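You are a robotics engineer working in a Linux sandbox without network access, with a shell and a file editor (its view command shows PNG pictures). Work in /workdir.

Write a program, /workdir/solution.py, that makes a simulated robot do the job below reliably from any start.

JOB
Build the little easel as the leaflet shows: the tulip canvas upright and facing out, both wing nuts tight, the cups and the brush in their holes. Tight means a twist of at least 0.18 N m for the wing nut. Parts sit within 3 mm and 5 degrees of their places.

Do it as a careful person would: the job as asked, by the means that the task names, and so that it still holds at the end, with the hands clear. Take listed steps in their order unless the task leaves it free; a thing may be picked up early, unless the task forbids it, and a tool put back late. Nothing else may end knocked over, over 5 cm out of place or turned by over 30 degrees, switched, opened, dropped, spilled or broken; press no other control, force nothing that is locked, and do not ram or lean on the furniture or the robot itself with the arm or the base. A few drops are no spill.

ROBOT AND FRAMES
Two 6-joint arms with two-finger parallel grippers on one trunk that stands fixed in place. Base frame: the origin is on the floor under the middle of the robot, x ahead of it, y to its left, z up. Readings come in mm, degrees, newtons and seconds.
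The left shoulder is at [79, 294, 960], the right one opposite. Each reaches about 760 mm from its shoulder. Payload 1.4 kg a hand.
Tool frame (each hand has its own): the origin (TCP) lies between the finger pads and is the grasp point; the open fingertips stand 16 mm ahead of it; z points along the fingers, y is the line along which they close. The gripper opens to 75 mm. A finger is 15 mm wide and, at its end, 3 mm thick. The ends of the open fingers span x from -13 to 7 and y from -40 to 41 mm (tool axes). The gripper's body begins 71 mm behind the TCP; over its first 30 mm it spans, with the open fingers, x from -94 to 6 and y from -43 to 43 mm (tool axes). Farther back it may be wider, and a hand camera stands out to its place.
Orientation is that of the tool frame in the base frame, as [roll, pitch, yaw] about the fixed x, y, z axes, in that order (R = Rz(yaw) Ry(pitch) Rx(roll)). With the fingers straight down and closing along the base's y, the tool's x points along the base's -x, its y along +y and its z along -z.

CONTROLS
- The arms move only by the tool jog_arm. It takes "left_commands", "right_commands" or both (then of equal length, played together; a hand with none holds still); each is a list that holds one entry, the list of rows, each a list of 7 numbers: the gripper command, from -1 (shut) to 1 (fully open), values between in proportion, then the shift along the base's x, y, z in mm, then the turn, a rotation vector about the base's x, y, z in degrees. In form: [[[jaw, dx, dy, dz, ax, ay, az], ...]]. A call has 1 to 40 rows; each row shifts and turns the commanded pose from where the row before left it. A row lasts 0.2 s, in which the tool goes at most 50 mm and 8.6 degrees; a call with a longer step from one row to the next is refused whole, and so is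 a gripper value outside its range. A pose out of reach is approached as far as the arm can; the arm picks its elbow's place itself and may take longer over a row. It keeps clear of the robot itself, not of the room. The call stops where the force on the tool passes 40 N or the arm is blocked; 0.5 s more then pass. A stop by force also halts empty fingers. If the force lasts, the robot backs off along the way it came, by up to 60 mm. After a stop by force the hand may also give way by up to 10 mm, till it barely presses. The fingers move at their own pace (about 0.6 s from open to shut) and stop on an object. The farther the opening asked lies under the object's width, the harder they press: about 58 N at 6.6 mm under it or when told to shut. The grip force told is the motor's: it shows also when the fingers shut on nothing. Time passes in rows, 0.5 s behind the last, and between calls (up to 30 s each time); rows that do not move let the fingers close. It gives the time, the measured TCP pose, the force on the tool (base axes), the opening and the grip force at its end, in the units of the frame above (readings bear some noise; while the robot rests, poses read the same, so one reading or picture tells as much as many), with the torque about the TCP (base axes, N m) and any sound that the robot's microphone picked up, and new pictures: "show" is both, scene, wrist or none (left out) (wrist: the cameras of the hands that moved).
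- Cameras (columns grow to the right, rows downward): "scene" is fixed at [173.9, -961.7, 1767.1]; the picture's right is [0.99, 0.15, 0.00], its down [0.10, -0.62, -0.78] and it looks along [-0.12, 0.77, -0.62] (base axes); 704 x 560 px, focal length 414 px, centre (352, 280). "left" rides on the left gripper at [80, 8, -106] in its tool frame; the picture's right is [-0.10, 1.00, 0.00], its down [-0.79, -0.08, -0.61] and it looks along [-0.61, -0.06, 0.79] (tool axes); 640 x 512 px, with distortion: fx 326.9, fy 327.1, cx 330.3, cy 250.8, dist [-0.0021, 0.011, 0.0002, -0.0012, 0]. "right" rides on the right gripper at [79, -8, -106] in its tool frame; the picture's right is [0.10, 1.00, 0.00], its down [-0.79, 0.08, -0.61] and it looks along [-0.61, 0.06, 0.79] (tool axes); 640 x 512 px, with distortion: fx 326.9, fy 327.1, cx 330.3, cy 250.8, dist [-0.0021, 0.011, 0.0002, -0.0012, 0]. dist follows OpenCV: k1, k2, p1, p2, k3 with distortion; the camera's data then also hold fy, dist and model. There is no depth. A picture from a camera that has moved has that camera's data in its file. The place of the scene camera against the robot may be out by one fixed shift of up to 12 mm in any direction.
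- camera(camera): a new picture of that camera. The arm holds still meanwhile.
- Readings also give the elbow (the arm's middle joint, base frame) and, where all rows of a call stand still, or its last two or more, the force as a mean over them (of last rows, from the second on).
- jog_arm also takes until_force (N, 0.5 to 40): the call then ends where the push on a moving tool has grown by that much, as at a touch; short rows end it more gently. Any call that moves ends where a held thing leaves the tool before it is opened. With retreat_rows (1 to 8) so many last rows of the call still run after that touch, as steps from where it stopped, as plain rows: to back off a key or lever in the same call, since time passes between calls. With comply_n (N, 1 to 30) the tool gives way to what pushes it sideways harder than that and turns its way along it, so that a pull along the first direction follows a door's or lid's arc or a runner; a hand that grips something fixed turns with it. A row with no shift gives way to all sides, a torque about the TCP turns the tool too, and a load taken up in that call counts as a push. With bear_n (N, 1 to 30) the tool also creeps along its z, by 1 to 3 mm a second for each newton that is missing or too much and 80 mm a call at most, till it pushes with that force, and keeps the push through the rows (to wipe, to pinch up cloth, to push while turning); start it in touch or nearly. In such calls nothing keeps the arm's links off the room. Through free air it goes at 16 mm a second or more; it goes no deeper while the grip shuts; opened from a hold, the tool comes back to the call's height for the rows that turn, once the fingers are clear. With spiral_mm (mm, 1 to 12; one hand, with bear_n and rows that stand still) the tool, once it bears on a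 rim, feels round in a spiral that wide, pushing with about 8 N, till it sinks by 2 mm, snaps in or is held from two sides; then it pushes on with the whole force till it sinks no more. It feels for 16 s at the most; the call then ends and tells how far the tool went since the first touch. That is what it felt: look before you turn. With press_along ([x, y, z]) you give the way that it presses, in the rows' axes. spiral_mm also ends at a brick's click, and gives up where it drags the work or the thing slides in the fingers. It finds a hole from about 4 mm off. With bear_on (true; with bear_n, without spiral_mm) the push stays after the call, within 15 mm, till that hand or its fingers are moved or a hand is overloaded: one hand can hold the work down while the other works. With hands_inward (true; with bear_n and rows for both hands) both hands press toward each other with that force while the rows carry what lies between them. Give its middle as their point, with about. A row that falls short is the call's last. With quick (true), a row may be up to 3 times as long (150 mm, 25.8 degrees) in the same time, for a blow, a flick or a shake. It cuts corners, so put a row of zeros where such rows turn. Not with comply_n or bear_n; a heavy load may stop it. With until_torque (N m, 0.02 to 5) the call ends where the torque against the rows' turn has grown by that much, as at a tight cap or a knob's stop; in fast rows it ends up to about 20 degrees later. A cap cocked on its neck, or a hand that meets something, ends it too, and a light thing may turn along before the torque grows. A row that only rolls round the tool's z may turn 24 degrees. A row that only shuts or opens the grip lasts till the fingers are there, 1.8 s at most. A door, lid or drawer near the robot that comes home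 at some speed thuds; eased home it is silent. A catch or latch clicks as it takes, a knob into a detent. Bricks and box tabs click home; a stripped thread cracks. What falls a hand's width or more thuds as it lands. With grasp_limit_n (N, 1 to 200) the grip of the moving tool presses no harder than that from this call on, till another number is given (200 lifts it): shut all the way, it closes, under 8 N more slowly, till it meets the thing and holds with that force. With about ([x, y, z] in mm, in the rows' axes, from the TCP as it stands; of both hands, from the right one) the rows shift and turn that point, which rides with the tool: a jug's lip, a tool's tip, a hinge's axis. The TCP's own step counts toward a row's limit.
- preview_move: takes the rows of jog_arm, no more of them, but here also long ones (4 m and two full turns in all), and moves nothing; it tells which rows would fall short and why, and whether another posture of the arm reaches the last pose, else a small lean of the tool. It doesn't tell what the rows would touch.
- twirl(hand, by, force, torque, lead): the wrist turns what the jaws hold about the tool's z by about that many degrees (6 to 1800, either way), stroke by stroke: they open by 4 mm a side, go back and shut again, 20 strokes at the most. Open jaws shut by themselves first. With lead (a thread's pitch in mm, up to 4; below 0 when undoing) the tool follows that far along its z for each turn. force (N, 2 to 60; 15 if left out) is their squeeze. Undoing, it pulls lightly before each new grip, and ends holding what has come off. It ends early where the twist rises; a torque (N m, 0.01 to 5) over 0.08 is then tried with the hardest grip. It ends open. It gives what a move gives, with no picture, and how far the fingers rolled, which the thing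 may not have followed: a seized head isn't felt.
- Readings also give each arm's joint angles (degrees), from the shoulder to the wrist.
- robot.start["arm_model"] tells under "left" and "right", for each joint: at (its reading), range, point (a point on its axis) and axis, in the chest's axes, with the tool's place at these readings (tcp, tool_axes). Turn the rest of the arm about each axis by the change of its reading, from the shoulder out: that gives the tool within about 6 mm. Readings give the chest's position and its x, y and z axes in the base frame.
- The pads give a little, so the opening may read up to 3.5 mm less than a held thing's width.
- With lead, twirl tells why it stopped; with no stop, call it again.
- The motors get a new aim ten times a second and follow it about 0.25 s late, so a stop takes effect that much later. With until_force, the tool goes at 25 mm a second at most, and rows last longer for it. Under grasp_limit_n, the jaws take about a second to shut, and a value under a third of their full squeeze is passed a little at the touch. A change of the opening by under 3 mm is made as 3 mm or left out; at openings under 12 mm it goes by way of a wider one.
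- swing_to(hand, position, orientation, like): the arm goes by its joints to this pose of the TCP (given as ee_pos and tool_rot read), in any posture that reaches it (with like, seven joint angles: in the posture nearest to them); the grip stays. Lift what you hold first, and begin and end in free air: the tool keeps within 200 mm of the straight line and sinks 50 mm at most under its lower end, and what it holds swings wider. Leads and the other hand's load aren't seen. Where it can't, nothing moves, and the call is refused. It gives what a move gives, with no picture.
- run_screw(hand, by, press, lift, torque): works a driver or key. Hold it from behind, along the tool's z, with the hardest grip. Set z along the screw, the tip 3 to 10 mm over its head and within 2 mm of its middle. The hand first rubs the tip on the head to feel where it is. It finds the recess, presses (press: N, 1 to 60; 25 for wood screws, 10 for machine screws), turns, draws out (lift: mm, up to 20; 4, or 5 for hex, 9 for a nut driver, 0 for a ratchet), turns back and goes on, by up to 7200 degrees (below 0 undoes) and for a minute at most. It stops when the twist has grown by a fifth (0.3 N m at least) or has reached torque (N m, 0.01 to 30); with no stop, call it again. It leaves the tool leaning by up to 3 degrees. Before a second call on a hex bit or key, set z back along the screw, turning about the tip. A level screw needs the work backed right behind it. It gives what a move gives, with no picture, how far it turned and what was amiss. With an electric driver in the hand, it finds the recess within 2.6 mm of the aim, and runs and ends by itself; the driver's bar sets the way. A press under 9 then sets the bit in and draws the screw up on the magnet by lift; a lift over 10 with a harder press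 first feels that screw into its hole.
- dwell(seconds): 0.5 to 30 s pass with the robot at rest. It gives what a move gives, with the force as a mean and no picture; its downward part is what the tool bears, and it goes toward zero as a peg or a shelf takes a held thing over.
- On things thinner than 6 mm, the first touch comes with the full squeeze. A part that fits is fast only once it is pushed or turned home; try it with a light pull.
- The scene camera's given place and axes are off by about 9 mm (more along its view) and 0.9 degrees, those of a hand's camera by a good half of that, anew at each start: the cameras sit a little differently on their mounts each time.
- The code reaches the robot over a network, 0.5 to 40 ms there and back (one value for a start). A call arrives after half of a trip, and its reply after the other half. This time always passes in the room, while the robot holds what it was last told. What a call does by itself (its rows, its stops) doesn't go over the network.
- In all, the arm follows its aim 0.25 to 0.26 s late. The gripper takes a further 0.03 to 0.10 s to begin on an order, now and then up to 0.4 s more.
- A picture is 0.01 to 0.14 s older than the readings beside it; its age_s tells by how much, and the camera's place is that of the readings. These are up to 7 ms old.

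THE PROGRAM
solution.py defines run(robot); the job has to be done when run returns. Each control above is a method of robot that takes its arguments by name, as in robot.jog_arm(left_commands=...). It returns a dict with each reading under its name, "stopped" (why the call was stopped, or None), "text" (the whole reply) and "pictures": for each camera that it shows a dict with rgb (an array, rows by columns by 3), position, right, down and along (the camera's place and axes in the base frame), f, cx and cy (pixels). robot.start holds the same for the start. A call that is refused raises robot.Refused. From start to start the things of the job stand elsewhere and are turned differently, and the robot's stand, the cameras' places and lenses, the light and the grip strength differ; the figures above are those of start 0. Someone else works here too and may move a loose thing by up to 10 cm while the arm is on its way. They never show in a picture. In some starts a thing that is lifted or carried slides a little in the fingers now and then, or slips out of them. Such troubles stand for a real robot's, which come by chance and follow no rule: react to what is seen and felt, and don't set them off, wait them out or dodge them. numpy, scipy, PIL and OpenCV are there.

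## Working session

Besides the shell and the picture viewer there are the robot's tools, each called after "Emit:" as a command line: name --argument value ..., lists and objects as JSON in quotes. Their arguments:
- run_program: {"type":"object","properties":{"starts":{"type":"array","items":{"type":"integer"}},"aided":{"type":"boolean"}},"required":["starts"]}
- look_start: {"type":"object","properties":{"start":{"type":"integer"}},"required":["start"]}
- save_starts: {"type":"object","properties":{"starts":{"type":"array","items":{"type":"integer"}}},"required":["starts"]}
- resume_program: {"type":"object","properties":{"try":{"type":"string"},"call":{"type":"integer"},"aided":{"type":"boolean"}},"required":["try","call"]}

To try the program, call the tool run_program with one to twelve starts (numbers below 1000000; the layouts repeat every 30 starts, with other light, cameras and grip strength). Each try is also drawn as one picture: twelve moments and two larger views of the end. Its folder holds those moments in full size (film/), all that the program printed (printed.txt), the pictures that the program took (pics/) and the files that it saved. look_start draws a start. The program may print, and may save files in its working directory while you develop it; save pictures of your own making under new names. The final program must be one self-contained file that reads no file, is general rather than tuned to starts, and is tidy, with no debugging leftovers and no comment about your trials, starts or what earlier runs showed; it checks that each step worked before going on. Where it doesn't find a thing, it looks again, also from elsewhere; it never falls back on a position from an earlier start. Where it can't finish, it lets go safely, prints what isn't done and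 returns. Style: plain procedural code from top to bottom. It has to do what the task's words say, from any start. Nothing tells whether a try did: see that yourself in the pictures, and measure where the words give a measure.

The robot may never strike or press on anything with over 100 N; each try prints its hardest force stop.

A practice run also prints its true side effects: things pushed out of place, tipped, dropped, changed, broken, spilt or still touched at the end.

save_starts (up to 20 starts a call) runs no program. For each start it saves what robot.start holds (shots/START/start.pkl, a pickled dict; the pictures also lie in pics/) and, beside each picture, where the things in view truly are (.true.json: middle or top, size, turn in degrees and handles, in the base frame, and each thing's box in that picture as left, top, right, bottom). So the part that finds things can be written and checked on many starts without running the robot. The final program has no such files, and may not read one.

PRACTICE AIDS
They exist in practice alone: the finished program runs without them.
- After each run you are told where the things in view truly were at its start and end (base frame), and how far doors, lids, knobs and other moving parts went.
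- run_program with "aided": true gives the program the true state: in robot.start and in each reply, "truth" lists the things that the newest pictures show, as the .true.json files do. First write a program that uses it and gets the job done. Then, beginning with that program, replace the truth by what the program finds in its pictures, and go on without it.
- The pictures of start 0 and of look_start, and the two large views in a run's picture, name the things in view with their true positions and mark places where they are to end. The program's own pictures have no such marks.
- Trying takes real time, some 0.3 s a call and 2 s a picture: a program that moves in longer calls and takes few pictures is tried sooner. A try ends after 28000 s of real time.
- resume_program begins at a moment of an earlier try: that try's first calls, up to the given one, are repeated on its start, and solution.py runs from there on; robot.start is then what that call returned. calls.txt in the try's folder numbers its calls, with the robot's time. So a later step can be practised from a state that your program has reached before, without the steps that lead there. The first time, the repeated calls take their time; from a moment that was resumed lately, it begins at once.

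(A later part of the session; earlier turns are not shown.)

```bash
cd /workdir && cat src/job.py
```

```text
# ---------------------------------------------------------------- sliding the base to where all steps are within reach

RIM = np.array([(x, y, -18) for x in np.linspace(-120, 120, 25) for y in np.linspace(-75, 75, 16) if abs(x) == 120 or abs(y) == 75])


def base_room(poses, thing):
    """How near the base comes to the thing in each of the poses."""
    return room(apply(poses, RIM), np.full(len(RIM), 5.0), boxes_of(thing['model'], thing['pose']))


def room_to_stay(poses, stay):
    """How near the base comes, in each of the poses, to the things that stay where they are; -1 off the table."""
    free = np.min([base_room(poses, S['things'][name]) for name in stay], 0)
    return np.where(on_table(apply(poses, RIM * [0.85, 0.8, 1]), 0).all(1), free, -1)


def step_cost(site, step):
    """How awkward the step is with the base at that site."""
    things, kind = scene_at(site, step), step['kind']
    cost = both_hands(place_costs, step, things)[0]
    poses = np.array([thing['pose'] for thing in S['things'].values() if thing['kind'] == kind])
    if kind in STORED and len(poses):
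        return min((both_hands(pick_costs, kind, poses, scenery(things))[0] + cost[:, None]).min((0, 2)).max(), cost.min() + 15)
    if kind == 'peg' and np.isfinite(cost.min()):
        beside = [scene_at(site @ shift(x, y), step) for x, y in ((6, 0), (-6, 0), (0, 6), (0, -6))]
        cost += 4 * sum(np.isinf(both_hands(pinch_costs, step, scene, 4)[0].min()) for scene in beside)
    return cost.min()


def site_cost(site):
    """How awkward the remaining steps are with the base at that site; for the second peg it may be slid once more."""
    total, steps = 0, sorted(STEPS[S['done']:], key=lambda step: step['kind'] != 'peg')
    for step in steps:
        total += min(step_cost(site, step), 40 if step is last_step('peg') and step is not STEPS[S['done']] else np.inf)
        if np.isinf(total):
            break
    return total


def fixtures():
    return [name for name, thing in S['things'].items() if thing['kind'] in HOLDERS + STORED]


def choose_site():
    """Settles on the pose for the base that best weighs easy steps against a long slide."""
    W, stay = S['things']['base']['pose'], fixtures()
    x, y, yaw = np.array(list(itertools.product((385, 392, 400, 415, 430), range(-220, 221, 10), range(-110, -69, 5)))).T
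    sites = np.concatenate([[W], shift(x, y, W[2, 3]) @ rz(yaw)])
    cost = norm(gap(W, sites)[:, :2]) / 60 + np.abs(gap(W, sites)[:, 5]) / 40 + (3 + S['done']) * (np.arange(len(sites)) > 0)
    cost += ((sites[:, 0, 3] - 410) / 25) ** 2 + (sites[:, 1, 3] / 150) ** 2 + (wrap(yaw_of(sites) + 90) / 20) ** 2
    cost[1:] += np.where(room_to_stay(sites[1:], stay) > 9, 0, np.inf)
    cost += 3 * np.sum([base_room(sites, thing) < 8 for thing in without('base', *stay).values()], 0)
    cost += sum(9 * np.exp(-norm(gap(site, sites)) / 20) for site in S['shunned'])
    tried = {}
    while np.isfinite(cost.min()) and sum(total < 68 for total in tried.values()) < 8 - len(tried) / 15:
        k = cost.argmin()
        tried[k], cost[k] = cost[k] + site_cost(sites[k]), np.inf
        cost += 1.5 * (norm(gap(sites[k], sites)) < 25)
    log('sites', *['%s %.0f: %.1f' % (sites[k][:2, 3].round(), yaw_of(sites[k]), tried[k]) for k in tried])
    for k in sorted(tried, key=tried.get)[:4]:
        tried[k] += 3 * sum(np.isinf(site_cost(sites[k] @ shift(x, y))) for x, y in ((4, 4), (-4, -4), (4, -4), (-4, 4)) if k > 0)
        if tried[k] == min(tried.values()):
            break
    if np.isinf(min(tried.values(), default=np.inf)):
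        raise Trouble('there is no room to build the easel')
    S['site'] = sites[min(tried, key=tried.get)]
    return True


def slides(start, site, count=600):
    """Ways to slide the base to the site, each turning it mostly at one place, and their lengths."""
    chance, way = np.random.default_rng(0), gap(start, site)
    paths, lengths = [], []
    for k in range(count):
        turn = way[5] - 360 * np.sign(way[5]) * (abs(way[5]) > 120 and k % 2)
        via = way[:2] * chance.uniform() + chance.normal(0, 60, 2) * chance.uniform() * (k > 1)
        first, second = np.sort(chance.uniform(-0.7, 1.7, 2).clip(0, 1))
        keys = np.array([(0, 0, 0), (*via, turn * first), (*via, turn * second), (*way[:2], turn)])
        gone = np.concatenate([[0], np.cumsum(norm(np.diff(keys, axis=0) * [1, 1, 2]) + 1e-6)])
        paths.append(nudged(start, np.column_stack([np.interp(np.linspace(0, gone[-1], 31), gone, key) for key in keys.T])))
        lengths.append(gone[-1])
    return np.array(paths), np.array(lengths)


def holds(path, things):
    """The moves, each with one grip, that take the base along the path; None if a stretch is out of reach."""
    cost, T = both_hands(pick_costs, 'base', path, scenery(things))
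    cost, moves, first = cost + grip_costs('base', boxes_of(S['things']['base']['model'], np.eye(4))[1:]), [], 0
    while first < len(path) - 1:
        worst = np.maximum.accumulate(cost[:, first:], 1)
        gain = np.arange(worst.shape[1])[:, None] * 6.0 / len(path) - worst - 50 * (np.arange(worst.shape[1]) == 0)[:, None]
        gain[:, -1] += 2
        side, count, grip = np.unravel_index(gain.argmax(), gain.shape)
        if count == 0:
            return None
        moves.append(dict(name='base', hand=list(SIDE)[side], grip=KINDS['base']['grips'][grip], T=T[side, first, grip], askew=0.0,
                          path=path[first:first + count + 1], cost=2 + worst[side, count, grip]))
        first += count
    return moves


def plan_slide(stay):
    """The path for the base, the parts that lie in its way, and the first move along it."""
    W = S['things']['base']['pose']
    paths, lengths = slides(W, S['site'])
    poses, loose = paths.reshape(-1, 4, 4), list(without('base', *stay))
    free = room_to_stay(poses, stay).reshape(len(paths), -1)
    free = (free - np.minimum(free[:, :1] - 7, 0) * np.linspace(1, 0, free.shape[1])).min(1)
    near = np.array([base_room(poses, S['things'][name]).reshape(len(paths), -1) for name in loose])
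    hit = (near < np.minimum(near[:, :, :1] - 2, 10)).any(2).T
    cost = np.where(free > 4, lengths / 100 + 20 / np.maximum(free, 1) + 3 * hit.sum(1), np.inf)
    plans = []
    for k in np.argsort(cost)[:40]:
        if np.isinf(cost[k]) or len(plans) > 3:
            break
        blockers = [name for name, touched in zip(loose, hit[k]) if touched]
        moves = holds(paths[k], without('base', *blockers))
        plans += [(cost[k] + sum(move['cost'] for move in moves), paths[k], blockers, moves)] if moves else []
    if not plans:
        S.update(shunned=S['shunned'] + [S['site']], prepared=0)
        raise Trouble('the base cannot be slid to a place within reach')
    cost, path, blockers, moves = min(plans, key=lambda plan: plan[0])
    log('slide plan', cost, path[[0, 15, -1], :2, 3].ravel(), blockers, [(move['hand'], len(move['path']), round(move['cost'], 1)) for move in moves])
    return path, blockers, moves[0]


def slide(move):
    """Grips the wall between the cup holes and slides the base along the move's path."""
    hand = move['hand']
    grasp(move)
    held = S['held']
    poses = move['path'] @ inv(held['pose'])
    poses = frame(np.linspace(1, 0, len(poses))[:, None] * gap(poses[0], tool(hand))[:3]) @ poses
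    forces = 3.5 * unit(np.diff(poses[:, :3, 3], axis=0))
    drive(hand, poses[1:], forces, PAD[:3, 3], (12, 4))
    force, lead = forces[-1], 0.0
    for _ in range(6):
        off, turn = off_by(hand, poses[-1], PAD[:3, 3]) * [1, 1, 0], gap(poses[-1], tool(hand))[5]
        log('  trailing', off, turn, force)
        if norm(off) < 2.2 and abs(turn) < 1.5:
            break
        force, lead = force - 0.13 * off, np.clip(lead - 0.7 * turn, -5, 5)
        force *= min(8 / norm(force), 1)
        drive(hand, [turned(poses[-1], PAD[:3, 3], lead * UP)] * 3, force, PAD[:3, 3], (6, 2))
    held['weight'] = 0
    relax(hand)
    pose = tool(hand) @ held['pose']
    log('slid', gap(move['path'][-1], pose))
    S['held'], S['things']['base'] = None, easel(shift(*pose[:2, 3], move['path'][0, 2, 3]) @ rz(yaw_of(pose)))
    set_grip(hand, wide('base'))
    retreat(hand)
    if not follow_base([look(hand)], 20):
        S['doubts'].add('base')


def carry_out(move):
    """Makes a planned move of a part from one place on the table to another."""
    log('=== MOVE', move['name'], move['hand'], move['cost'], move['askew'], move['spot'][:2, 3] if 'spot' in move else move.get('path', [None])[-1])
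    if np.isinf(move['cost']):
        raise Trouble('the ' + move['name'] + ' is out of reach')
    if 'motion' in move:
        return push(move)
    pick(move)
    put_down(move['hand'], move['spot'])
    if move['askew']:
        S['doubts'].add(move['name'])


def at_site():
    way = gap(S['things']['base']['pose'], S['site'])
    return norm(way[:2]) < 9 and abs(way[5]) < 4


def place_base():
    """Clears the way for the base and slides it on towards its site. True once it is there."""
    stay = fixtures()
    while not at_site():
        path, blockers, first = plan_slide(stay)
        if not blockers:
            slide(first)
            return False
        swept = [box for pose in path[::2] for box in boxes_of(BASE, pose)]
        swept += [(T, low - 8, high + 8) for T, low, high in swept]
        for name in blockers:
            move = any_move([name], None, swept)
            if np.isfinite(move['cost']):
                carry_out(move)
                return False
        stay += blockers
    if np.isinf(site_cost(S['things']['base']['pose'])):
        S['shunned'].append(S['site'])
        return not choose_site()
    S['home'] = S['things']['base']['pose']
    return True


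def tidy_up():
    """Moves one part that would be out of reach once the easel has grown. True if there is none."""
    for name, thing in without('base').items():
        kind = thing['kind']
        if kind not in HOLDERS + STORED:
            then = scene_at(S['site'], last_step(kind))
            now, later = (both_hands(pick_costs, kind, thing['pose'][None], scenery(dict(then, base=base)))[0] + own_costs(kind)
                          for base in (S['things']['base'], then['base']))
            in_line = np.abs(apply(inv(S['site']) @ thing['pose'], thing['model']['points'])[:, 0]).min() < 220
            if later.min() > now.min() + 2 or np.isinf(later.min()) and in_line:
                move = any_move([name], None)
                if np.isfinite(move['cost']):
                    carry_out(move)
                    return False
    return True


def learn_site():
    """Looks at the base from several sides, so that the arms are best known where they will work."""
    S['marks'].append(S['things']['base']['pose'])
    for hand in SIDE:
        park(OTHER[hand])
        study_base(hand, 3)
    S['site'] = S['things']['base']['pose']
    return True


# ---------------------------------------------------------------- the job

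def build(step):
    """Makes the next move for this step."""
    S['site'] = S['things']['base']['pose']
    names = [name for name, thing in S['things'].items() if step['kind'] in thing['kind']]
    move = any_move(names, step)
    if 'goal' not in move or np.isinf(move['cost']):
        return carry_out(move)
    log('=== FIT', move['name'], move['hand'], move['cost'])
    pick(move)
    before = S['failed']
    S['failed'] = before + [move, dict(move, T=S['site'] @ move['goal'] @ move['grip']['pose'])]
    hands = bring(step, move['goal'])
    checkpoint(goal=move['goal'], hands=hands)
    S['held']['fitting'] = True
    insert(step, move['goal'], hands)
    S['failed'] = before
    release(step, move['goal'])


def release(step, goal):
    """Lets go of the part in the easel, and notes it as still to be checked."""
    hand = S['held']['hand']
    seat = frame(step['out'] * height_of(step, goal) * (step['kind'] in ('peg', 'nut'))) @ goal
    if step['kind'] == 'canvas':
        set_grip(hand, opening(hand) + 8)
    relax(hand)
    held = let_go(hand)
    S['things'][held['name']] = dict(new_thing(held['kind'], S['things']['base']['pose'] @ seat), seat=seat, by=hand)
    S['unchecked'] = held['name']
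    retreat(hand)


def in_the_way(name, step):
    """The part that leaves the hands no room to press the peg home, or None."""
    near = [None] + [other for distance, other in neighbours([S['things'][name]['pose'][:3, 3]], name)]
    return next((other for k, other in enumerate(near) if np.isfinite(both_hands(pinch_costs, step, without(*near[:k + 1]))[0].min())), None)


def check(step):
    """Counts the step as done if its part is seen in its place; else the part has to be sought."""
    name, before = S['unchecked'], S['things']['base']['pose']
    if S['riding']:
        S['things'][name], S['riding'] = dict(S['riding'], pose=before @ S['riding']['seat']), None
        S['things']['base'] = easel(before)
    blocker = step['kind'] == 'peg' and in_the_way(name, step)
    if blocker:
        return carry_out(any_move([blocker], None))
    there = screw_down(name, step) if step['kind'] == 'nut' else is_there(name, step)
    log_truth(name)
    if there and step['kind'] == 'peg' and not pinch_home(name, step):
        raise Trouble('the ' + name + ' would not go home')
    if not there:
        hunt('base')
        if norm(gap(before, S['things']['base']['pose'])) > 7:
            raise Trouble('the easel has been moved')
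    S['unchecked'] = None
    if not there:
        S['doubts'].add(name)
        raise Trouble('the ' + name + ' did not stay in its place')
    del S['things'][name]
    S.update(done=S['done'] + 1, failed=[])
    S['things']['base'] = easel(S['things']['base']['pose'])


def free_hands():
    """Puts down what a hand still holds and draws both hands back from the work."""
    held = S['held']
    if held and held.pop('fitting', False):
        hand, step = held['hand'], STEPS[S['done']]
        S['goal'][hand], W = tool(hand), S['things']['base']['pose']
        goal = min(step['goal'] @ KINDS[held['kind']]['same'], key=lambda goal: norm(gap(W @ goal, tool(hand) @ held['pose'])[3:]))
        glide(hand, frame(W[:3, :3] @ step['out'] * max(step['lead'] + 12 - height_of(step, goal), 0)) @ tool(hand), 4)
        if held['kind'] == 'peg' and height_of(step, goal) < step['lead'] + 2:
            release(step, goal)
    if S['held'] and held['kind'] == 'base':
        S['things']['base'] = easel(tool(held['hand']) @ let_go(held['hand'])['pose'])
        S['doubts'].add('base')
    elif S['held']:
        park(OTHER[held['hand']])
        put_down(held['hand'], held['source'])
    for hand in SIDE:
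        if tool(hand)[2, 3] < TABLE + 230:
            S['lag'][hand] = np.zeros(6)
            retreat(hand, 30)
    S['upset'] = False


def has_strayed():
    """True if the easel has been pushed far from its site, or to where a step can't be done."""
    W = S['things']['base']['pose']
    return norm(gap(S['home'], W) * [1, 1, 0, 0, 0, 2]) > 35 or np.isinf(site_cost(W))


def prepare_anew():
    """Has the site settled again; a part that is still to be checked counts as one with the easel meanwhile."""
    S['prepared'] = 0
    if S['unchecked'] in S['things']:
        S['riding'] = S['things'].pop(S['unchecked'])
        S['things']['base'] = easel(S['things']['base']['pose'])


PREPARATIONS = (choose_site, place_base, learn_site, tidy_up)


def work_on(troubled):
    """Does the one thing that is due next."""
    if S['upset']:
        free_hands()
    elif S['doubts']:
        hunt(min(S['doubts']))
    elif S['prepared'] > 1 and (troubled or not S['unchecked']) and has_strayed():
        prepare_anew()
    elif S['prepared'] < len(PREPARATIONS):
        S['prepared'] += PREPARATIONS[S['prepared']]()
    elif S['unchecked']:
        check(STEPS[S['done']])
    else:
        build(STEPS[S['done']])


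def finish_step():
    """Works till one more step is done, and sorts out whatever goes wrong on the way."""
    done, troubles = S['done'], []
    while S['done'] == done:
        try:
            checkpoint()
            work_on(any(troubles))
            troubles.append(None)
        except Exception as trouble:
            log('TROUBLE', trouble, '' if isinstance(trouble, Trouble) else __import__('traceback').format_exc())
            S['upset'] = True
            troubles.append(Trouble(trouble))
        if len(troubles) > 70 or sum(map(bool, troubles)) > 9:
            raise next(filter(None, troubles[::-1]), Trouble('the parts keep getting in each other\'s way'))


def run(robot):
    begin(robot)
    try:
        survey()
        while S['done'] < len(STEPS):
            finish_step()
        print('The easel is built.')
    except Trouble as trouble:
        print('Stopped because', trouble, '- still to be fitted:', ', '.join(step['kind'] for step in STEPS[S['done']:]))
        with contextlib.suppress(Trouble):
            free_hands()
    for hand in SIDE:
        with contextlib.suppress(Trouble):
            park(hand)
    log_end()
```

```bash
cd /workdir && cat src/find.py
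```

```text
# ---------------------------------------------------------------- finding things

CELL = 2.0
GRID = np.stack(np.meshgrid(np.arange(100, 860, CELL), np.arange(-820, 840, CELL), [TABLE], indexing='ij'), -1)[:, :, 0]
COARSE = cv2.resize(GRID, None, fx=1 / 5, fy=1 / 5)
# Each colour's log(red / green) and log(blue / green), less the table's, and how far each may stray from that.
TINTS = {'table': ((0, -0.05), (0.12, 0.3)), 'wood': ((0.4, -0.14), (0.17, 0.25)), 'dark': ((0.6, -0.12), (0.22, 0.3)),
         'brass': ((0.37, -0.7), (0.3, 0.45)), 'blue': ((-0.22, 0.6), (0.3, 0.35)), 'paper': ((0.25, 0.15), (0.2, 0.3)),
         'steel': ((0.3, 0.08), (0.17, 0.2)), 'red': ((1.0, -0.1), (0.55, 0.45))}


def likeness(view, *colours):
    """How much each pixel is of each of these colours."""
    level = np.log(cv2.GaussianBlur(np.float32(view['rgb']), (0, 0), 0.7) + 3)
    tint = level[..., ::2] - level[..., 1:2]
    green = tint[::3, ::3][(tint[::3, ::3] < [-0.02, -0.2]).all(-1) & (view['blocked'][::3, ::3] == 0)]
    tint -= np.median(green, 0) if len(green) > 300 else np.float32([-0.12, -0.41])
    away = [(tint - np.float32(TINTS[colour][0])) / np.float32(TINTS[colour][1]) for colour in colours]
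    return np.dstack([np.clip(1.5 - np.hypot(part[..., 0], part[..., 1]), 0, 1) for part in away])


def pixels(view, points, mask=None):
    """Where the points lie in the view, and how finely it shows a level face there; with a mask, zero on it and outside."""
    P = apply(inv(view['pose']), points)
    uv, shown = project(view, P), P[..., 2] > 40
    shown &= ~hidden(points.reshape(-1, 3), view['pose'][:3, 3], PLATFORM['solids'], 3).reshape(shown.shape)
    if mask is not None:
        shown &= (uv > 2).all(-1) & (uv < np.array(mask.shape[::-1]) - 3).all(-1) & (sample(mask, uv) == 0)
    return uv, shown * (view['pose'][2, 3] - points[..., 2]) * 300 ** 2 / norm(P) ** 3


def covered(view):
    """The pixels that the hand and the known things take up."""
    mask = view['blocked']
    for thing in S['things'].values():
        mask = cover(view, thing['model'], inv(view['pose']) @ thing['pose'], 2, mask)
    return mask


def from_above(views, colour, levels):
    """A map of the table: 1 where something of that colour stands between the levels, -1 where it is bare, 0 if unknown."""
    total, weights = 0, 0.02
    for view in views:
        layers = np.dstack([likeness(view, colour, 'table'), np.float32(covered(view) == 0)])
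        coarse = np.float32([np.dstack(pixels(view, COARSE + level * UP)) for level in levels])
        maps = [cv2.resize(rough, GRID.shape[1::-1]) for rough in coarse]
        found = np.array([cv2.remap(layers, np.ascontiguousarray(fine[..., :2]), None, cv2.INTER_LINEAR) for fine in maps])
        weight = maps[0][..., 2] * (found[..., 2].min(0) > 0.99)
        total, weights = total + weight * (found[..., 0].min(0) - found[..., 1].max(0)), weights + weight
    return total / weights


def find_table(views):
    """Notes the low and the high corner of the green table top."""
    green = cv2.blur(from_above(views, 'wood', [0]), (5, 5)) < -0.3
    labels = cv2.connectedComponents(cv2.morphologyEx(green.astype(np.uint8), cv2.MORPH_OPEN, np.ones((7, 7))))[1]
    sizes = np.bincount(labels.ravel()) * (np.arange(labels.max() + 1) > 0)
    S['table'] = np.percentile(GRID[sizes[labels] > sizes.max() / 10][:, :2], [0.2, 99.8], axis=0)


def on_table(points, margin):
    return ((points[..., :2] > S['table'][0] + margin) & (points[..., :2] < S['table'][1] - margin)).all(-1)


def footprint(model, pose, border):
    """A filter that answers to the model's outline from above, with bare table round it."""
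    bodies = [apply(pose, body['corners']) for body in model['solids']]
    bodies = [corners[:, 1::-1] / CELL for corners in bodies if corners[:, 2].min() < 15]
    half = int(np.abs(np.vstack(bodies)).max()) + border + 2
    inside = np.zeros((2 * half + 1,) * 2, np.uint8)
    for corners in bodies:
        cv2.fillConvexPoly(inside, cv2.convexHull(np.round((corners + half) * 8).astype(np.int32)), 1, shift=3)
    outside = cv2.dilate(inside, np.ones((2 * border + 1,) * 2)) - inside
    return np.float32(inside / inside.sum() - outside / outside.sum())


def centred(model, rest):
    """The resting pose, shifted so that the middle of what lies on the table is at the origin."""
    corners = apply(rest, np.vstack([body['corners'] for body in model['solids']]))
    low = corners[corners[:, 2] < 15]
    return frame(-(low.min(0) + low.max(0)) / 2 * [1, 1, 0]) @ rest


def guesses(views, kind, count):
    """The likeliest places of a thing of that kind, by its colour and its outline from above, each with its score."""
    model = KINDS[kind].get('sign', KINDS[kind]['model'])
    rest, seen = centred(model, KINDS[kind]['rest']), from_above(views, KINDS[kind]['colour'], KINDS[kind]['levels'])
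    best, yaws = np.zeros(seen.shape, np.float32), np.zeros(seen.shape)
    for yaw in range(0, 360, 5 if np.ptp(bounds(model)) > 60 else 15):
        score = cv2.filter2D(seen, -1, footprint(model, rz(yaw) @ rest, 3))
        yaws[score > best], best = yaw, np.maximum(score, best)
    best *= on_table(GRID, 10)
    for _ in range(count):
        cell = np.unravel_index(best.argmax(), best.shape)
        yield best[cell], [frame(GRID[cell]) @ rz(yaws[cell] + flip) @ rest for flip in ((0, 60, 120) if kind == 'nut' else (0, 180))]
        best[norm(GRID - GRID[cell]) < 20] = 0


def mouth_shown(view, pose):
    """Over 0 if the cup's end in view is as the pose has it, dark if open and bright if closed; 0 if no end shows."""
    eye = unit(apply(inv(pose), view['pose'][:3, 3]) - 21 * UP)
    side = apply(rz(np.arange(-50, 51, 10)), 16.5 * unit(eye * [1, 1, 0]) + 21 * UP)
    uv, weight = pixels(view, apply(pose, np.vstack([(0, 0, 42 * (eye[2] > 0)), side])), view['blocked'])
    blue = sample(np.float32(view['rgb'][..., 2]), uv)
    log('mouth', eye[2], blue[0] / np.median(blue[1:]), weight[0])
    return eye[2] * (0.4 * np.median(blue[1:]) - blue[0]) * (abs(eye[2]) > 0.35 and weight[0] > 0.4)


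def judge(views, name, reach):
    """Refines a thing's place in the views. Gives the share of its edges that they bear out."""
    thing = S['things'][name]
    results = [sight(view, name, reach, max(reach, 4)) for view in views]
    weights = np.array([r['count'] / norm(r['C'][:3, 3]) for r in results]) ** 2 + 1e-9
    trust = weights * np.array([r['support'] for r in results]) ** 6 + 1e-15
    thing['pose'] = nudged(thing['pose'], np.average([gap(thing['pose'], r['pose'])[[0, 1, 5]] for r in results], 0, trust))
    if thing['kind'] == 'tipped cup' and sum(mouth_shown(view, thing['pose']) for view in views) <= 0:
        return 0
    return np.average([r['support'] for r in results], 0, weights) * min(max(r['count'] for r in results) / 45, 1)


def locate(views, name, hints=(), least=0.85):
    """Searches the views for a thing, among all that is not known yet, and notes it if found. Gives the places that look like it."""
    kind, masks, found = name.split()[0], [covered(view) for view in views], []
    points, ways = KINDS[kind]['model']['points'], [kind] + ['tipped cup'] * (kind == 'cup' and len(hints) > 0)
    tries = [(0.3 if k else 0.6, [pose]) for k, pose in enumerate(hints)]
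    for k, (score, poses) in enumerate(tries + [guess for way in ways for guess in guesses(views, way, 5) if guess[0] > 0.42]):
        shown = [np.sqrt(pixels(view, apply(poses[0], points), mask)[1].clip(0)).sum() for view, mask in zip(views, masks)]
        best = [tinted(views[k]) for k in np.argsort(shown)[-3:]]
        for pose in poses:
            S['things'][name] = easel(pose) if kind == 'base' else new_thing(kind, pose)
            judge(best, name, np.clip(np.ptp(points, axis=0).max() / 12, 5, 30))
            support = judge(best, name, 2) * on_table(S['things'][name]['pose'][:3, 3], 0)
            thing = S['things'].pop(name)
            inside = room(apply(thing['pose'], fill(thing['model'], 8)[:, None, :3]), np.zeros(1), scenery(S['things'])) < 0
            if inside.mean() < 0.25 or k < len(hints):
                found.append((support + score / 3, support, score, thing))
    log('locate', name, *[np.array(f[1:3]) for f in sorted(found, key=lambda f: -f[0])[:4]])
    found.sort(key=lambda f: -f[0])
    S['things'].update([(name, thing) for total, support, score, thing in found if support > least - 0.35 and total > least][:1])
    return [apply(thing['pose'], points.mean(0)) for total, support, score, thing in found if score > 0.62]


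def learn_from_base(views):
    """Finds the base while the arms' errors are still unknown, and learns them from where each view shows it."""
    def fits(pose, reach):
        return [fit(view, BASE, best_shift(view, BASE, inv(view['pose']) @ pose, reach), [30, 30, 30, 8, 8, 8],
                    widths=(8, 6, 4, 2.5, 1.5, 1, 0.8)) for view in views]

    poses = [pose for score, pair in guesses(views, 'base', 2) for pose in pair]
    pose, results = max(((pose, fits(pose, 45)) for pose in poses), key=lambda p: sum(r['support'] ** 4 * r['count'] for r in p[1]))
    S['marks'] = [pose]
    for _ in range(3):
        good = [(view, r) for view, r in zip(views, results) if r['support'] > 0.75 and r['count'] > 100]
        log('base', S['marks'][0][:2, 3], yaw_of(S['marks'][0]), [(r['count'], round(r['support'], 2)) for r in results if r['count']])
        if not good:
            raise Trouble('the base was not found')
        S['sights'] = []
        for view, result in good:
            note_sight(view, result, 0)
        calibrate()
        for view in views:
            view['pose'] = camera_pose(view['hand'], view['q'])
        results = fits(S['marks'][0], 8)
    S['things']['base'] = easel(S['marks'][0])


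SPOTS = GRID[30::8, ::8].reshape(-1, 3) + 8 * UP


def look_round(wanted, nearest):
    """Takes a view, from that distance or farther, of as much as it can of the spots of the table that are wanted."""
    options = []
    for hand in SIDE:
        for point, distance in zip(S['chance'].choice(SPOTS, 6, p=wanted / wanted.sum()), nearest + np.array([0, 0, 60, 60, 120, 180])):
            for T in lookouts(hand, point, distance, scenery(S['things']) + S['keep_off'])[:5]:
                view = dict(S['blank'][hand], pose=T @ S['mount'][hand])
                options.append((wanted @ np.minimum(pixels(view, SPOTS, covered(view))[1], (240 / nearest) ** 2), hand, T))
    for gain, hand, T in sorted(options, key=lambda option: -option[0])[:5]:
        with contextlib.suppress(Trouble):
            park(OTHER[hand])
            travel(hand, T, 75)
            return [look(hand)]
    return []


def on_rack(kind):
    """The free places on the rack where a washer might lie or the brush might stand."""
    seats = [(x, y, 16) for x in (-10, 0, 10) for y in (-55, -100)] + [(x, y, 8) for x in (-15, -5, 5, 15) for y in (-32, -38, -72, -82, -116)]
    if kind == 'brush':
        return [S['things']['rack']['pose'] @ shift(z=4)]
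    taken = np.array([thing['pose'][:3, 3] for thing in S['things'].values()])
    return [pose for pose in S['things']['rack']['pose'] @ frame(seats) if norm(pose[:3, 3] - taken).min() > 18]


def hunt(name, views=()):
    """Looks for a thing till it is found: round where it was, wherever else it could lie, and closely at what is like it."""
    views, wanted, hints = list(views), on_table(SPOTS, 15) * np.clip(8 - SPOTS[:, 0] / 100, 1e-3, 1), []
    lost = S['things'].get(name)
    if lost:
        corners = apply(lost['pose'], np.vstack([body['corners'] for body in lost['model']['solids']]))
        if corners[:, 2].max() > TABLE + 20:
            for hand in SIDE:
                park(hand)
            S['keep_off'] = [(np.eye(4), corners.min(0) - [100, 100, 0], corners.max(0) + [100, 100, 0])]
        hints = [S['things'].pop(name)['pose']] + (on_rack(lost['kind']) if lost['kind'] in ('washer', 'brush') else [])
        wanted *= 0.01 + np.exp(-(norm((SPOTS - corners.mean(0))[:, :2]) / 90) ** 2)
    fresh, suspects, visited = views, [], [np.zeros(3)]
    for attempt in range(16):
        for some in ([views, fresh][:1 + (len(views) > len(fresh))] if fresh else []):
            suspects = (locate(some, name, hints, 0.85 - 0.011 * attempt) if name not in S['things'] else []) + suspects
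        if name in S['things']:
            S['things'][name]['hunted'] = True
            if name == 'canvas':
                turn_tulips_front(views, lost['pose'][:3, 1])
            S['doubts'].discard(name)
            S['keep_off'] = []
            return views
        for view in fresh:
            wanted *= np.exp(-2.5 * pixels(view, SPOTS, covered(view))[1].clip(0, 1))
        if suspects and 2 * len(visited) < attempt + 3:
            visited.append(min(suspects, key=lambda spot: (norm(spot - visited) < 25).sum()))
            fresh = look_round(np.exp(-norm(SPOTS - visited[-1]) / 15), 170)
        else:
            fresh = look_round(wanted, 220)
        views = views + fresh
    S['things'].update({name: lost} if lost else {})
    raise Trouble('the ' + name + ' was not found')


def turn_tulips_front(views, back=np.zeros(3)):
    """Gives the canvas the pose, of the two that its outline allows, that has the red of the tulips on its front.

    The way that its back faced before, if known, counts as well.
    """
    thing = S['things']['canvas']
    red = {-1: [0.05 * thing['pose'][:3, 1] @ back], 1: [0.0]}
    for view in views:
        side = int(np.sign(apply(inv(thing['pose']), view['pose'][:3, 3])[1]))
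        face = np.stack(np.meshgrid(np.arange(-60, 60, 2), [6 * side], np.arange(35, 80, 2)), -1).reshape(-1, 3)
        uv, weight = pixels(view, apply(thing['pose'], face), view['blocked'])
        red[side] += [sample(likeness(view, 'red')[..., 0], uv[weight > 0]).mean() - 0.02] if (weight > 0).mean() > 0.7 else []
    log('tulips', red)
    if sum(red[1]) > sum(red[-1]):
        thing['pose'] = thing['pose'] @ rz(180)


SURVEY = [(250, 440, 990, -70, 0), (400, 370, 1020, 5, 25), (300, 330, 1000, 0, 0), (300, 200, 990, -90, 0),
          (330, 110, 1000, -80, 22), (400, 110, 1020, -15, 25), (310, 100, 990, -20, 0)]
SOUGHT = ['leaflet', 'ledge', 'rack', 'clamp', 'upright 1', 'upright 2', 'crossbar', 'stand',
          'cup 1', 'cup 2', 'peg 1', 'peg 2', 'nut 1', 'nut 2']


def add_contents(name, views):
    """Adds the parts that a holder holds."""
    things = S['things']
    if name == 'stand':
        things['stand']['model'] = STAND
        things['canvas'] = new_thing('canvas', things['stand']['pose'] @ shift(z=5))
        turn_tulips_front(views)
    if name == 'rack':
        for part, seat in (('brush', (0, 0, 4)), ('washer 1', (0, -55, 16)), ('washer 2', (0, -100, 16))):
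            things[part] = new_thing(part.split()[0], things['rack']['pose'] @ shift(*seat))


def survey():
    """Learns the arms' errors and finds all that is on the table."""
    views = []
    park('right')
    for hand in SIDE:
        park(hand)
        find_camera(hand)
        for place in SURVEY:
            travel(hand, posture(hand, *place))
            views.append(look(hand))
        park(hand)
    find_table(views)
    learn_from_base(views)
    find_table(views)
    for name in SOUGHT:
        locate(views, name)
        if name in S['things']:
            add_contents(name, views)
    for name in SOUGHT:
        if name not in S['things']:
            views = hunt(name, views)
            add_contents(name, views)
    log('things', {name: np.round([*thing['pose'][:2, 3], yaw_of(thing['pose'])]).tolist() for name, thing in S['things'].items()}, S['table'])
```

```bash
cd /workdir && cat src/devlog.py && cat tmp/t171.py && cat tmp/t187.py && cat simall.sh && cat src/dev3.py && cat src/parts.py
```

```text
import pickle, time, os
np.set_printoptions(precision=2,suppress=True,linewidth=220)
D={'n':0,'v':0,'log':None,'calls':[],'t0':time.process_time()}
def log(*a):
    if D['log'] is None: D['log']=open('log.txt','w')
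    print(f"[{D['n']}]",*[round(float(x),2) if isinstance(x,(float,np.floating)) else x for x in a],file=D['log']); D['log'].flush()
def log_call(hand,part,options):
    D['n']+=1; r=S['now']
    with open('calls.pk','ab') as f: pickle.dump(dict(n=D['n'],hand=hand,aims=part[[0,-2,-1]],rows=len(part)-1,options=options,jaw=S['jaw'][hand],now={k:v for k,v in r.items() if k!='pictures'}),f)
    if r['stopped'] or 'reach' in r['text']: log('!!',hand,r['stopped'],[l for l in r['text'].split('\n') if 'reach' in l])
def log_view(view,reply):
    D['n']+=1; view['n']=D['n']
    d={k:v for k,v in view.items() if k not in ('rgb','gx','gy','blocked')}; d['mount']=S['mount'][view['hand']]; d['truth']=D['truth']=reply.get('truth')
    with open('views.pk','ab') as f: pickle.dump(d,f)
def truth(name,hand=None):
    r=S['robot'].camera(camera=hand or 'scene'); D['n']+=1
    return [t for t in r.get('truth',[]) if t['name']==name]
def log_fit(view,name,model,result,others,delta):
    log('  fit',name,'n',result['count'],'sup',result['support'],delta)
    pts=contour(view,model,result['C'],others)[0]
    with open('fits.pk','ab') as f: pickle.dump(dict(n=view['n'],name=name,uv=project(view,apply(result['C'],pts)),C=result['C'],support=result['support']),f)
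def checkpoint(**extra):
    with open('state_%d.pk'%D['n'],'wb') as f: pickle.dump(({k:v for k,v in S.items() if k not in('robot','now','views')},{k:v for k,v in S['now'].items() if k!='pictures'},extra),f)
def restore(robot,path):
    s,now,extra=pickle.load(open(path,'rb')); S.clear(); S['pressing']=None; S.update(s); S['robot']=robot; S['now']=now; D['n']=int(path.split('_')[-1][:-3]); return extra
def log_truth(name=None):
    kinds={'base':'base','upright':'upright','peg':'peg','ledge':'canvas ledge','canvas':'tulip','clamp':'clamp','crossbar':'crossbar','washer':'washer','nut':'nut','cup':'cup','brush':'brush'}
    tr=D.get('truth') or []; b=[t for t in tr if t['name']=='easel base']
    if b: D['base']=shift(*b[0]['centre'])@shift(z=13)@rz(b[0]['yaw'])
    if 'base' not in D: return
    for t in tr:
        if name is None or kinds[name.split()[0]] in t['name']:
            p=apply(inv(D['base']),t['centre'])
            if abs(p[0])<130 and abs(p[1])<85: log('  TRUTH',t['name'],p,'yaw',wrap(t['yaw']-yaw_of(D['base'])),'tilt',t['tilt'],t['foot_top_z'])
def restore_at(robot,run,n):
    import glob
    d=glob.glob('/workdir/runs/'+run+'*')[0]; k=max(k for k in [int(f.split('_')[-1][:-3]) for f in glob.glob(d+'/state_*.pk')] if k<=n); extra=restore(robot,d+'/state_%d.pk'%k); D['n']=n
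    with open(d+'/calls.pk','rb') as f:
        while f.peek(1):
            c=pickle.load(f)
            if k<c['n']<=n: S['now']=c['now']; h=c['hand']; S['aim'][h]=c['aims'][-1]; S['jaw'][h]=c['jaw']; S['goal'][h]=tool(h)
    return extra
def log_end():
    log('END',S['done'],S['now']['time'],time.process_time()-D['t0']); print('calls',D['n'],'cpu',round(time.process_time()-D['t0']))
def log_swing(hand): D['n']+=1
import sys
exec(open('/workdir/sim.py').read().split("if __name__")[0])
resume(sys.argv[1]); t0=time.time()
log0=log
def log(*a):
    if a[0]=='sites': print(round(time.time()-t0),S['done'],len(a)-1,sorted([x for x in a[1:] if 'inf' not in x],key=lambda s:float(s.split(':')[1]))[:6],flush=True)
    else: log0(*a)
try:
    while S['done']<len(STEPS): finish_step()
except Trouble as e: OUT.append('FAILED %s'%e)
print(S['site'][:2,3].round(),round(float(yaw_of(S['site']))),' '.join(OUT),'%.0fs'%(time.time()-t0))
import sys
exec(open('/workdir/sim.py').read().split("if __name__")[0])
resume('runs/049_start220/state_97.pk')
for c in loadall('runs/049_start220/calls.pk'):
    if 98<=c['n']<=118:
        S['now']=c['now']; h=c['hand']; q=angles(h)[None]; qa=joints(h,c['aims'][-1])[0][None]
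        out=[]
        for qq in (q,qa):
            ce,ra=balls_on(chain(h,qq),h,71); d=np.array([room(ce[:,[k]],ra[[k]],scenery({}))[0] for k in range(len(ra))]); out.append((d.min().round(1),int(d.argmin()),ce[0,d.argmin()].round()))
        print(c['n'],h,c['rows'],reading(h)[:3,3].round(),c['now'][h+'_tool_rot'],'op',c['now'][h+'_opening'],*out,'reach' in c['now']['text'])
print(len(hand_balls(71)))
#!/bin/bash
export OMP_NUM_THREADS=1; cd /workdir
echo ${1:-$(seq 0 29)} | tr ', ' '\n\n' | xargs -P2 -I{} sh -c 'timeout 700 python sim.py {} > tmp/sim_{}.txt 2>&1'
for k in $(echo ${1:-$(seq 0 29)} | tr ',' ' '); do tail -2 tmp/sim_$k.txt | sed 's/array//; s/\[the [a-z0-9 ]* is out of reach\]/!/g'; done


LIMIT = 15
def run(robot):
    import glob
    t = robot.start['time']; found = []
    for d in sorted(glob.glob('/workdir/runs/0*')):
        if os.path.exists(d + '/calls.txt') and int(d.split('/')[-1][:3]) >= 40:
            for line in open(d + '/calls.txt'):
                w = line.split()
                if w and w[0].isdigit() and abs(float(w[1]) - t) < 0.06 and os.path.exists(d + '/state_%s.pk' % w[0]): found.append((int(w[0]), d))
    n, d = max(found)
    restore(robot, d + '/state_%d.pk' % n); log('resumed', d, n)
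    if 'adrift' not in S: S.update(adrift={'left', 'right'}, chance=np.random.default_rng(0), home=S['marks'][-1])
    try:
        while S['done'] < LIMIT: finish_step()
        print('done', S['done'])
    except Trouble as trouble: print('stopped', trouble)
    for hand in SIDE: park(hand); look(hand)
    log_truth(); log_end()
LEAFLET = shape(8, outline([(-210, 0, 1), (210, 0, 1), (210, 167, 265), (-210, 167, 265)]),
                *[{'solids': [solid([(x, y, z) for x in (-210, 210) for z in (low, low + 33) for y in (0.63 * z + 1, 193)])]}
                  for low in range(0, 264, 33)])


def grips(spots, yaws, pitches, width, lying=np.eye(4), best=0, dip=0):
    """Ways to hold a part: the tool's pose in the part's frame, the width held and a cost.

    A spot is (x, y, height of the lowest fingertip corner, cost); with a pitch over 0 the hand leans to its camera's side.
    Before they shut, the fingers go down by a further dip, where they may touch what the part lies on.
    """
    found = []
    for (x, y, z, cost), yaw, pitch in itertools.product(spots, yaws, pitches):
        p = np.radians(pitch)
        z = z + 6 * np.cos(p) + max(7 * np.sin(p), -3.5 * np.sin(p))
        pose = inv(lying) @ shift(x, y, z) @ rz(yaw) @ ry(-pitch) @ frame(R=DOWN) @ inv(PAD)
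        found.append({'pose': pose, 'width': width, 'dip': dip, 'cost': cost + ((pitch - best) / 45) ** 2})
    return found


def spins(turn, step, about_point=(0, 0, 0)):
    return frame(about_point) @ turn(np.arange(0, 360, step)) @ inv(frame(about_point))


PAD = shift(-1.5, 0, 10)
PITCHES = (-32, -24, -16, -8, 0, 10, 20, 30, 38, 45, 51)
LYING = shift(z=7.8) @ ry(90)
ONLY = np.eye(4)[None]

# For each kind of part: its model, how it rests on the table, the turns that leave it the same, and the ways to hold it.
KINDS = {
    'base': dict(model=BASE, colour='wood', levels=(5, 24), weight=1.5, middle=(0, -50, -5), rest=shift(z=26), same=ONLY,
                 grips=grips([(0, -50, -10, 0)], (90, -90), PITCHES[1:], 58.5, best=15)),
    'upright': dict(model=UPRIGHT, colour='wood', levels=(3, 12), weight=0.33, middle=(0, 0, 70), rest=LYING, same=spins(rz, 180),
                    grips=grips([(z, 0, 2.5, abs(z - 70) / 80) for z in (45, 70, 95)], (0, 180), PITCHES + (42, 48), 15.6, LYING)
                    + [grip for s in (-1, 1) for grip in grips([(3.9, 19 * s, 2.5, 2)], (90 * s,), (-40,) + PITCHES[:4], 7.4, LYING, -20)]),
    'peg': dict(model=PEG, colour='dark', levels=(4, 10), weight=0.03, middle=(0, -9, 0), rest=shift(z=7), same=spins(ry, 90),
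                grips=grips([(0, -13, -4.8, 0)], (90, -90), PITCHES + (48,), 13.8)),
    'ledge': dict(model=LEDGE, colour='wood', levels=(3, 24), weight=1.3, middle=(0, -10, 12), rest=shift(), same=ONLY,
                  grips=grips([(x, -10.3, 9, abs(x) / 60) for x in (-78, -72, -35, 0, 35, 72, 78)], (0, 180), PITCHES + (48,), 50.8)),
    'canvas': dict(model=CANVAS, colour='paper', levels=(40, 75, 88), weight=0.6, middle=(0, 0, 45), rest=shift(), same=ONLY,
                   askew=(3, 6, 8, 10), grips=grips([(x, 0, 68, abs(x) / 40) for x in (-60, -45, -30, -20, -10, 0, 10, 20, 30, 45, 60)],
                                                    (0, 180), PITCHES + (60, 70), 12)),
    'clamp': dict(model=CLAMP, colour='dark', levels=(2, 10), weight=0.62, middle=(0, -15, 6), rest=shift(), same=ONLY,
                  grips=grips([(x, -14.6, 2.5, abs(x) / 30) for x in (-25, -12, 0, 12, 25)], (0, 180), PITCHES, 56)),
    'crossbar': dict(model=CROSSBAR, colour='wood', levels=(2, 10), weight=0.25, middle=(0, 0, 6), rest=shift(), same=spins(rz, 180),
                     grips=grips([(x, 0, 2.5, abs(x) / 30) for x in (-25, -12, 0, 12, 25)], (0,), PITCHES, 22)),
    'washer': dict(model=WASHER, askew=(), colour='steel', levels=(1,), weight=0.04, force=20, middle=(0, 0, 1), rest=shift(),
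                   same=spins(rz, 10), grips=grips([(0, 0, -3, 0)], (0,), (-16, -8, 0), 20, best=8, dip=1.5)
                   + grips([(1, 0, -4.5, 0)], (0,), (10, 20, 30, 38), 20, best=8, dip=1.5) + grips([(2, 0, 3, 4)], (0,), (5, 12, 20), 20, dip=5)),
    'nut': dict(model=NUT, askew=(8, 16, 25, 35, 45), colour='brass', levels=(4, 9), weight=0.15, middle=(0, 0, 7), rest=shift(),
                same=spins(rz, 180), grips=grips([(0, 0, 1.5, 0)], (0,), (-37,) + PITCHES[:6], 13.8, best=25)
                + grips([(1.2, 0, 1.5, 0)], (0,), PITCHES[6:], 13.8, best=25)),
    'cup': dict(model=CUP, askew=(), colour='blue', levels=(5, 38), weight=0.15, force=12, middle=(0, 0, 20), rest=shift(), same=spins(rz, 15),
                grips=grips([(0, 0, 25, 0)], (0,), PITCHES, 33, best=15)),
    'brush': dict(model=BRUSH, askew=(), colour='red', levels=(4,), weight=0.06, middle=(0, 0, 65), rest=shift(z=4.8) @ ry(90),
                  same=spins(rz, 15), grips=grips([(0, 0, 55, 0)], (0,), PITCHES, 9.6, best=30)),
    'rack': dict(model=RACK, colour='wood', levels=(1, 7), rest=shift()),
    'stand': dict(model=joined((STAND, np.eye(4)), (CANVAS, shift(z=5))), sign=block(-50, 50, -21, -7, 0, 18), colour='wood',
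                  levels=(3, 15), rest=shift()),
    'leaflet': dict(model=LEAFLET, colour='paper', levels=(0,), rest=shift()),
}
KINDS['tipped cup'] = dict(KINDS['cup'], askew=(8, 16, 25), levels=(10, 22), rest=shift(z=16.5) @ ry(90),
                           grips=grips([(26, 0, 7, 0)], (0, 180), PITCHES + (42, 48), 33, shift(z=16.5) @ ry(90)))
```

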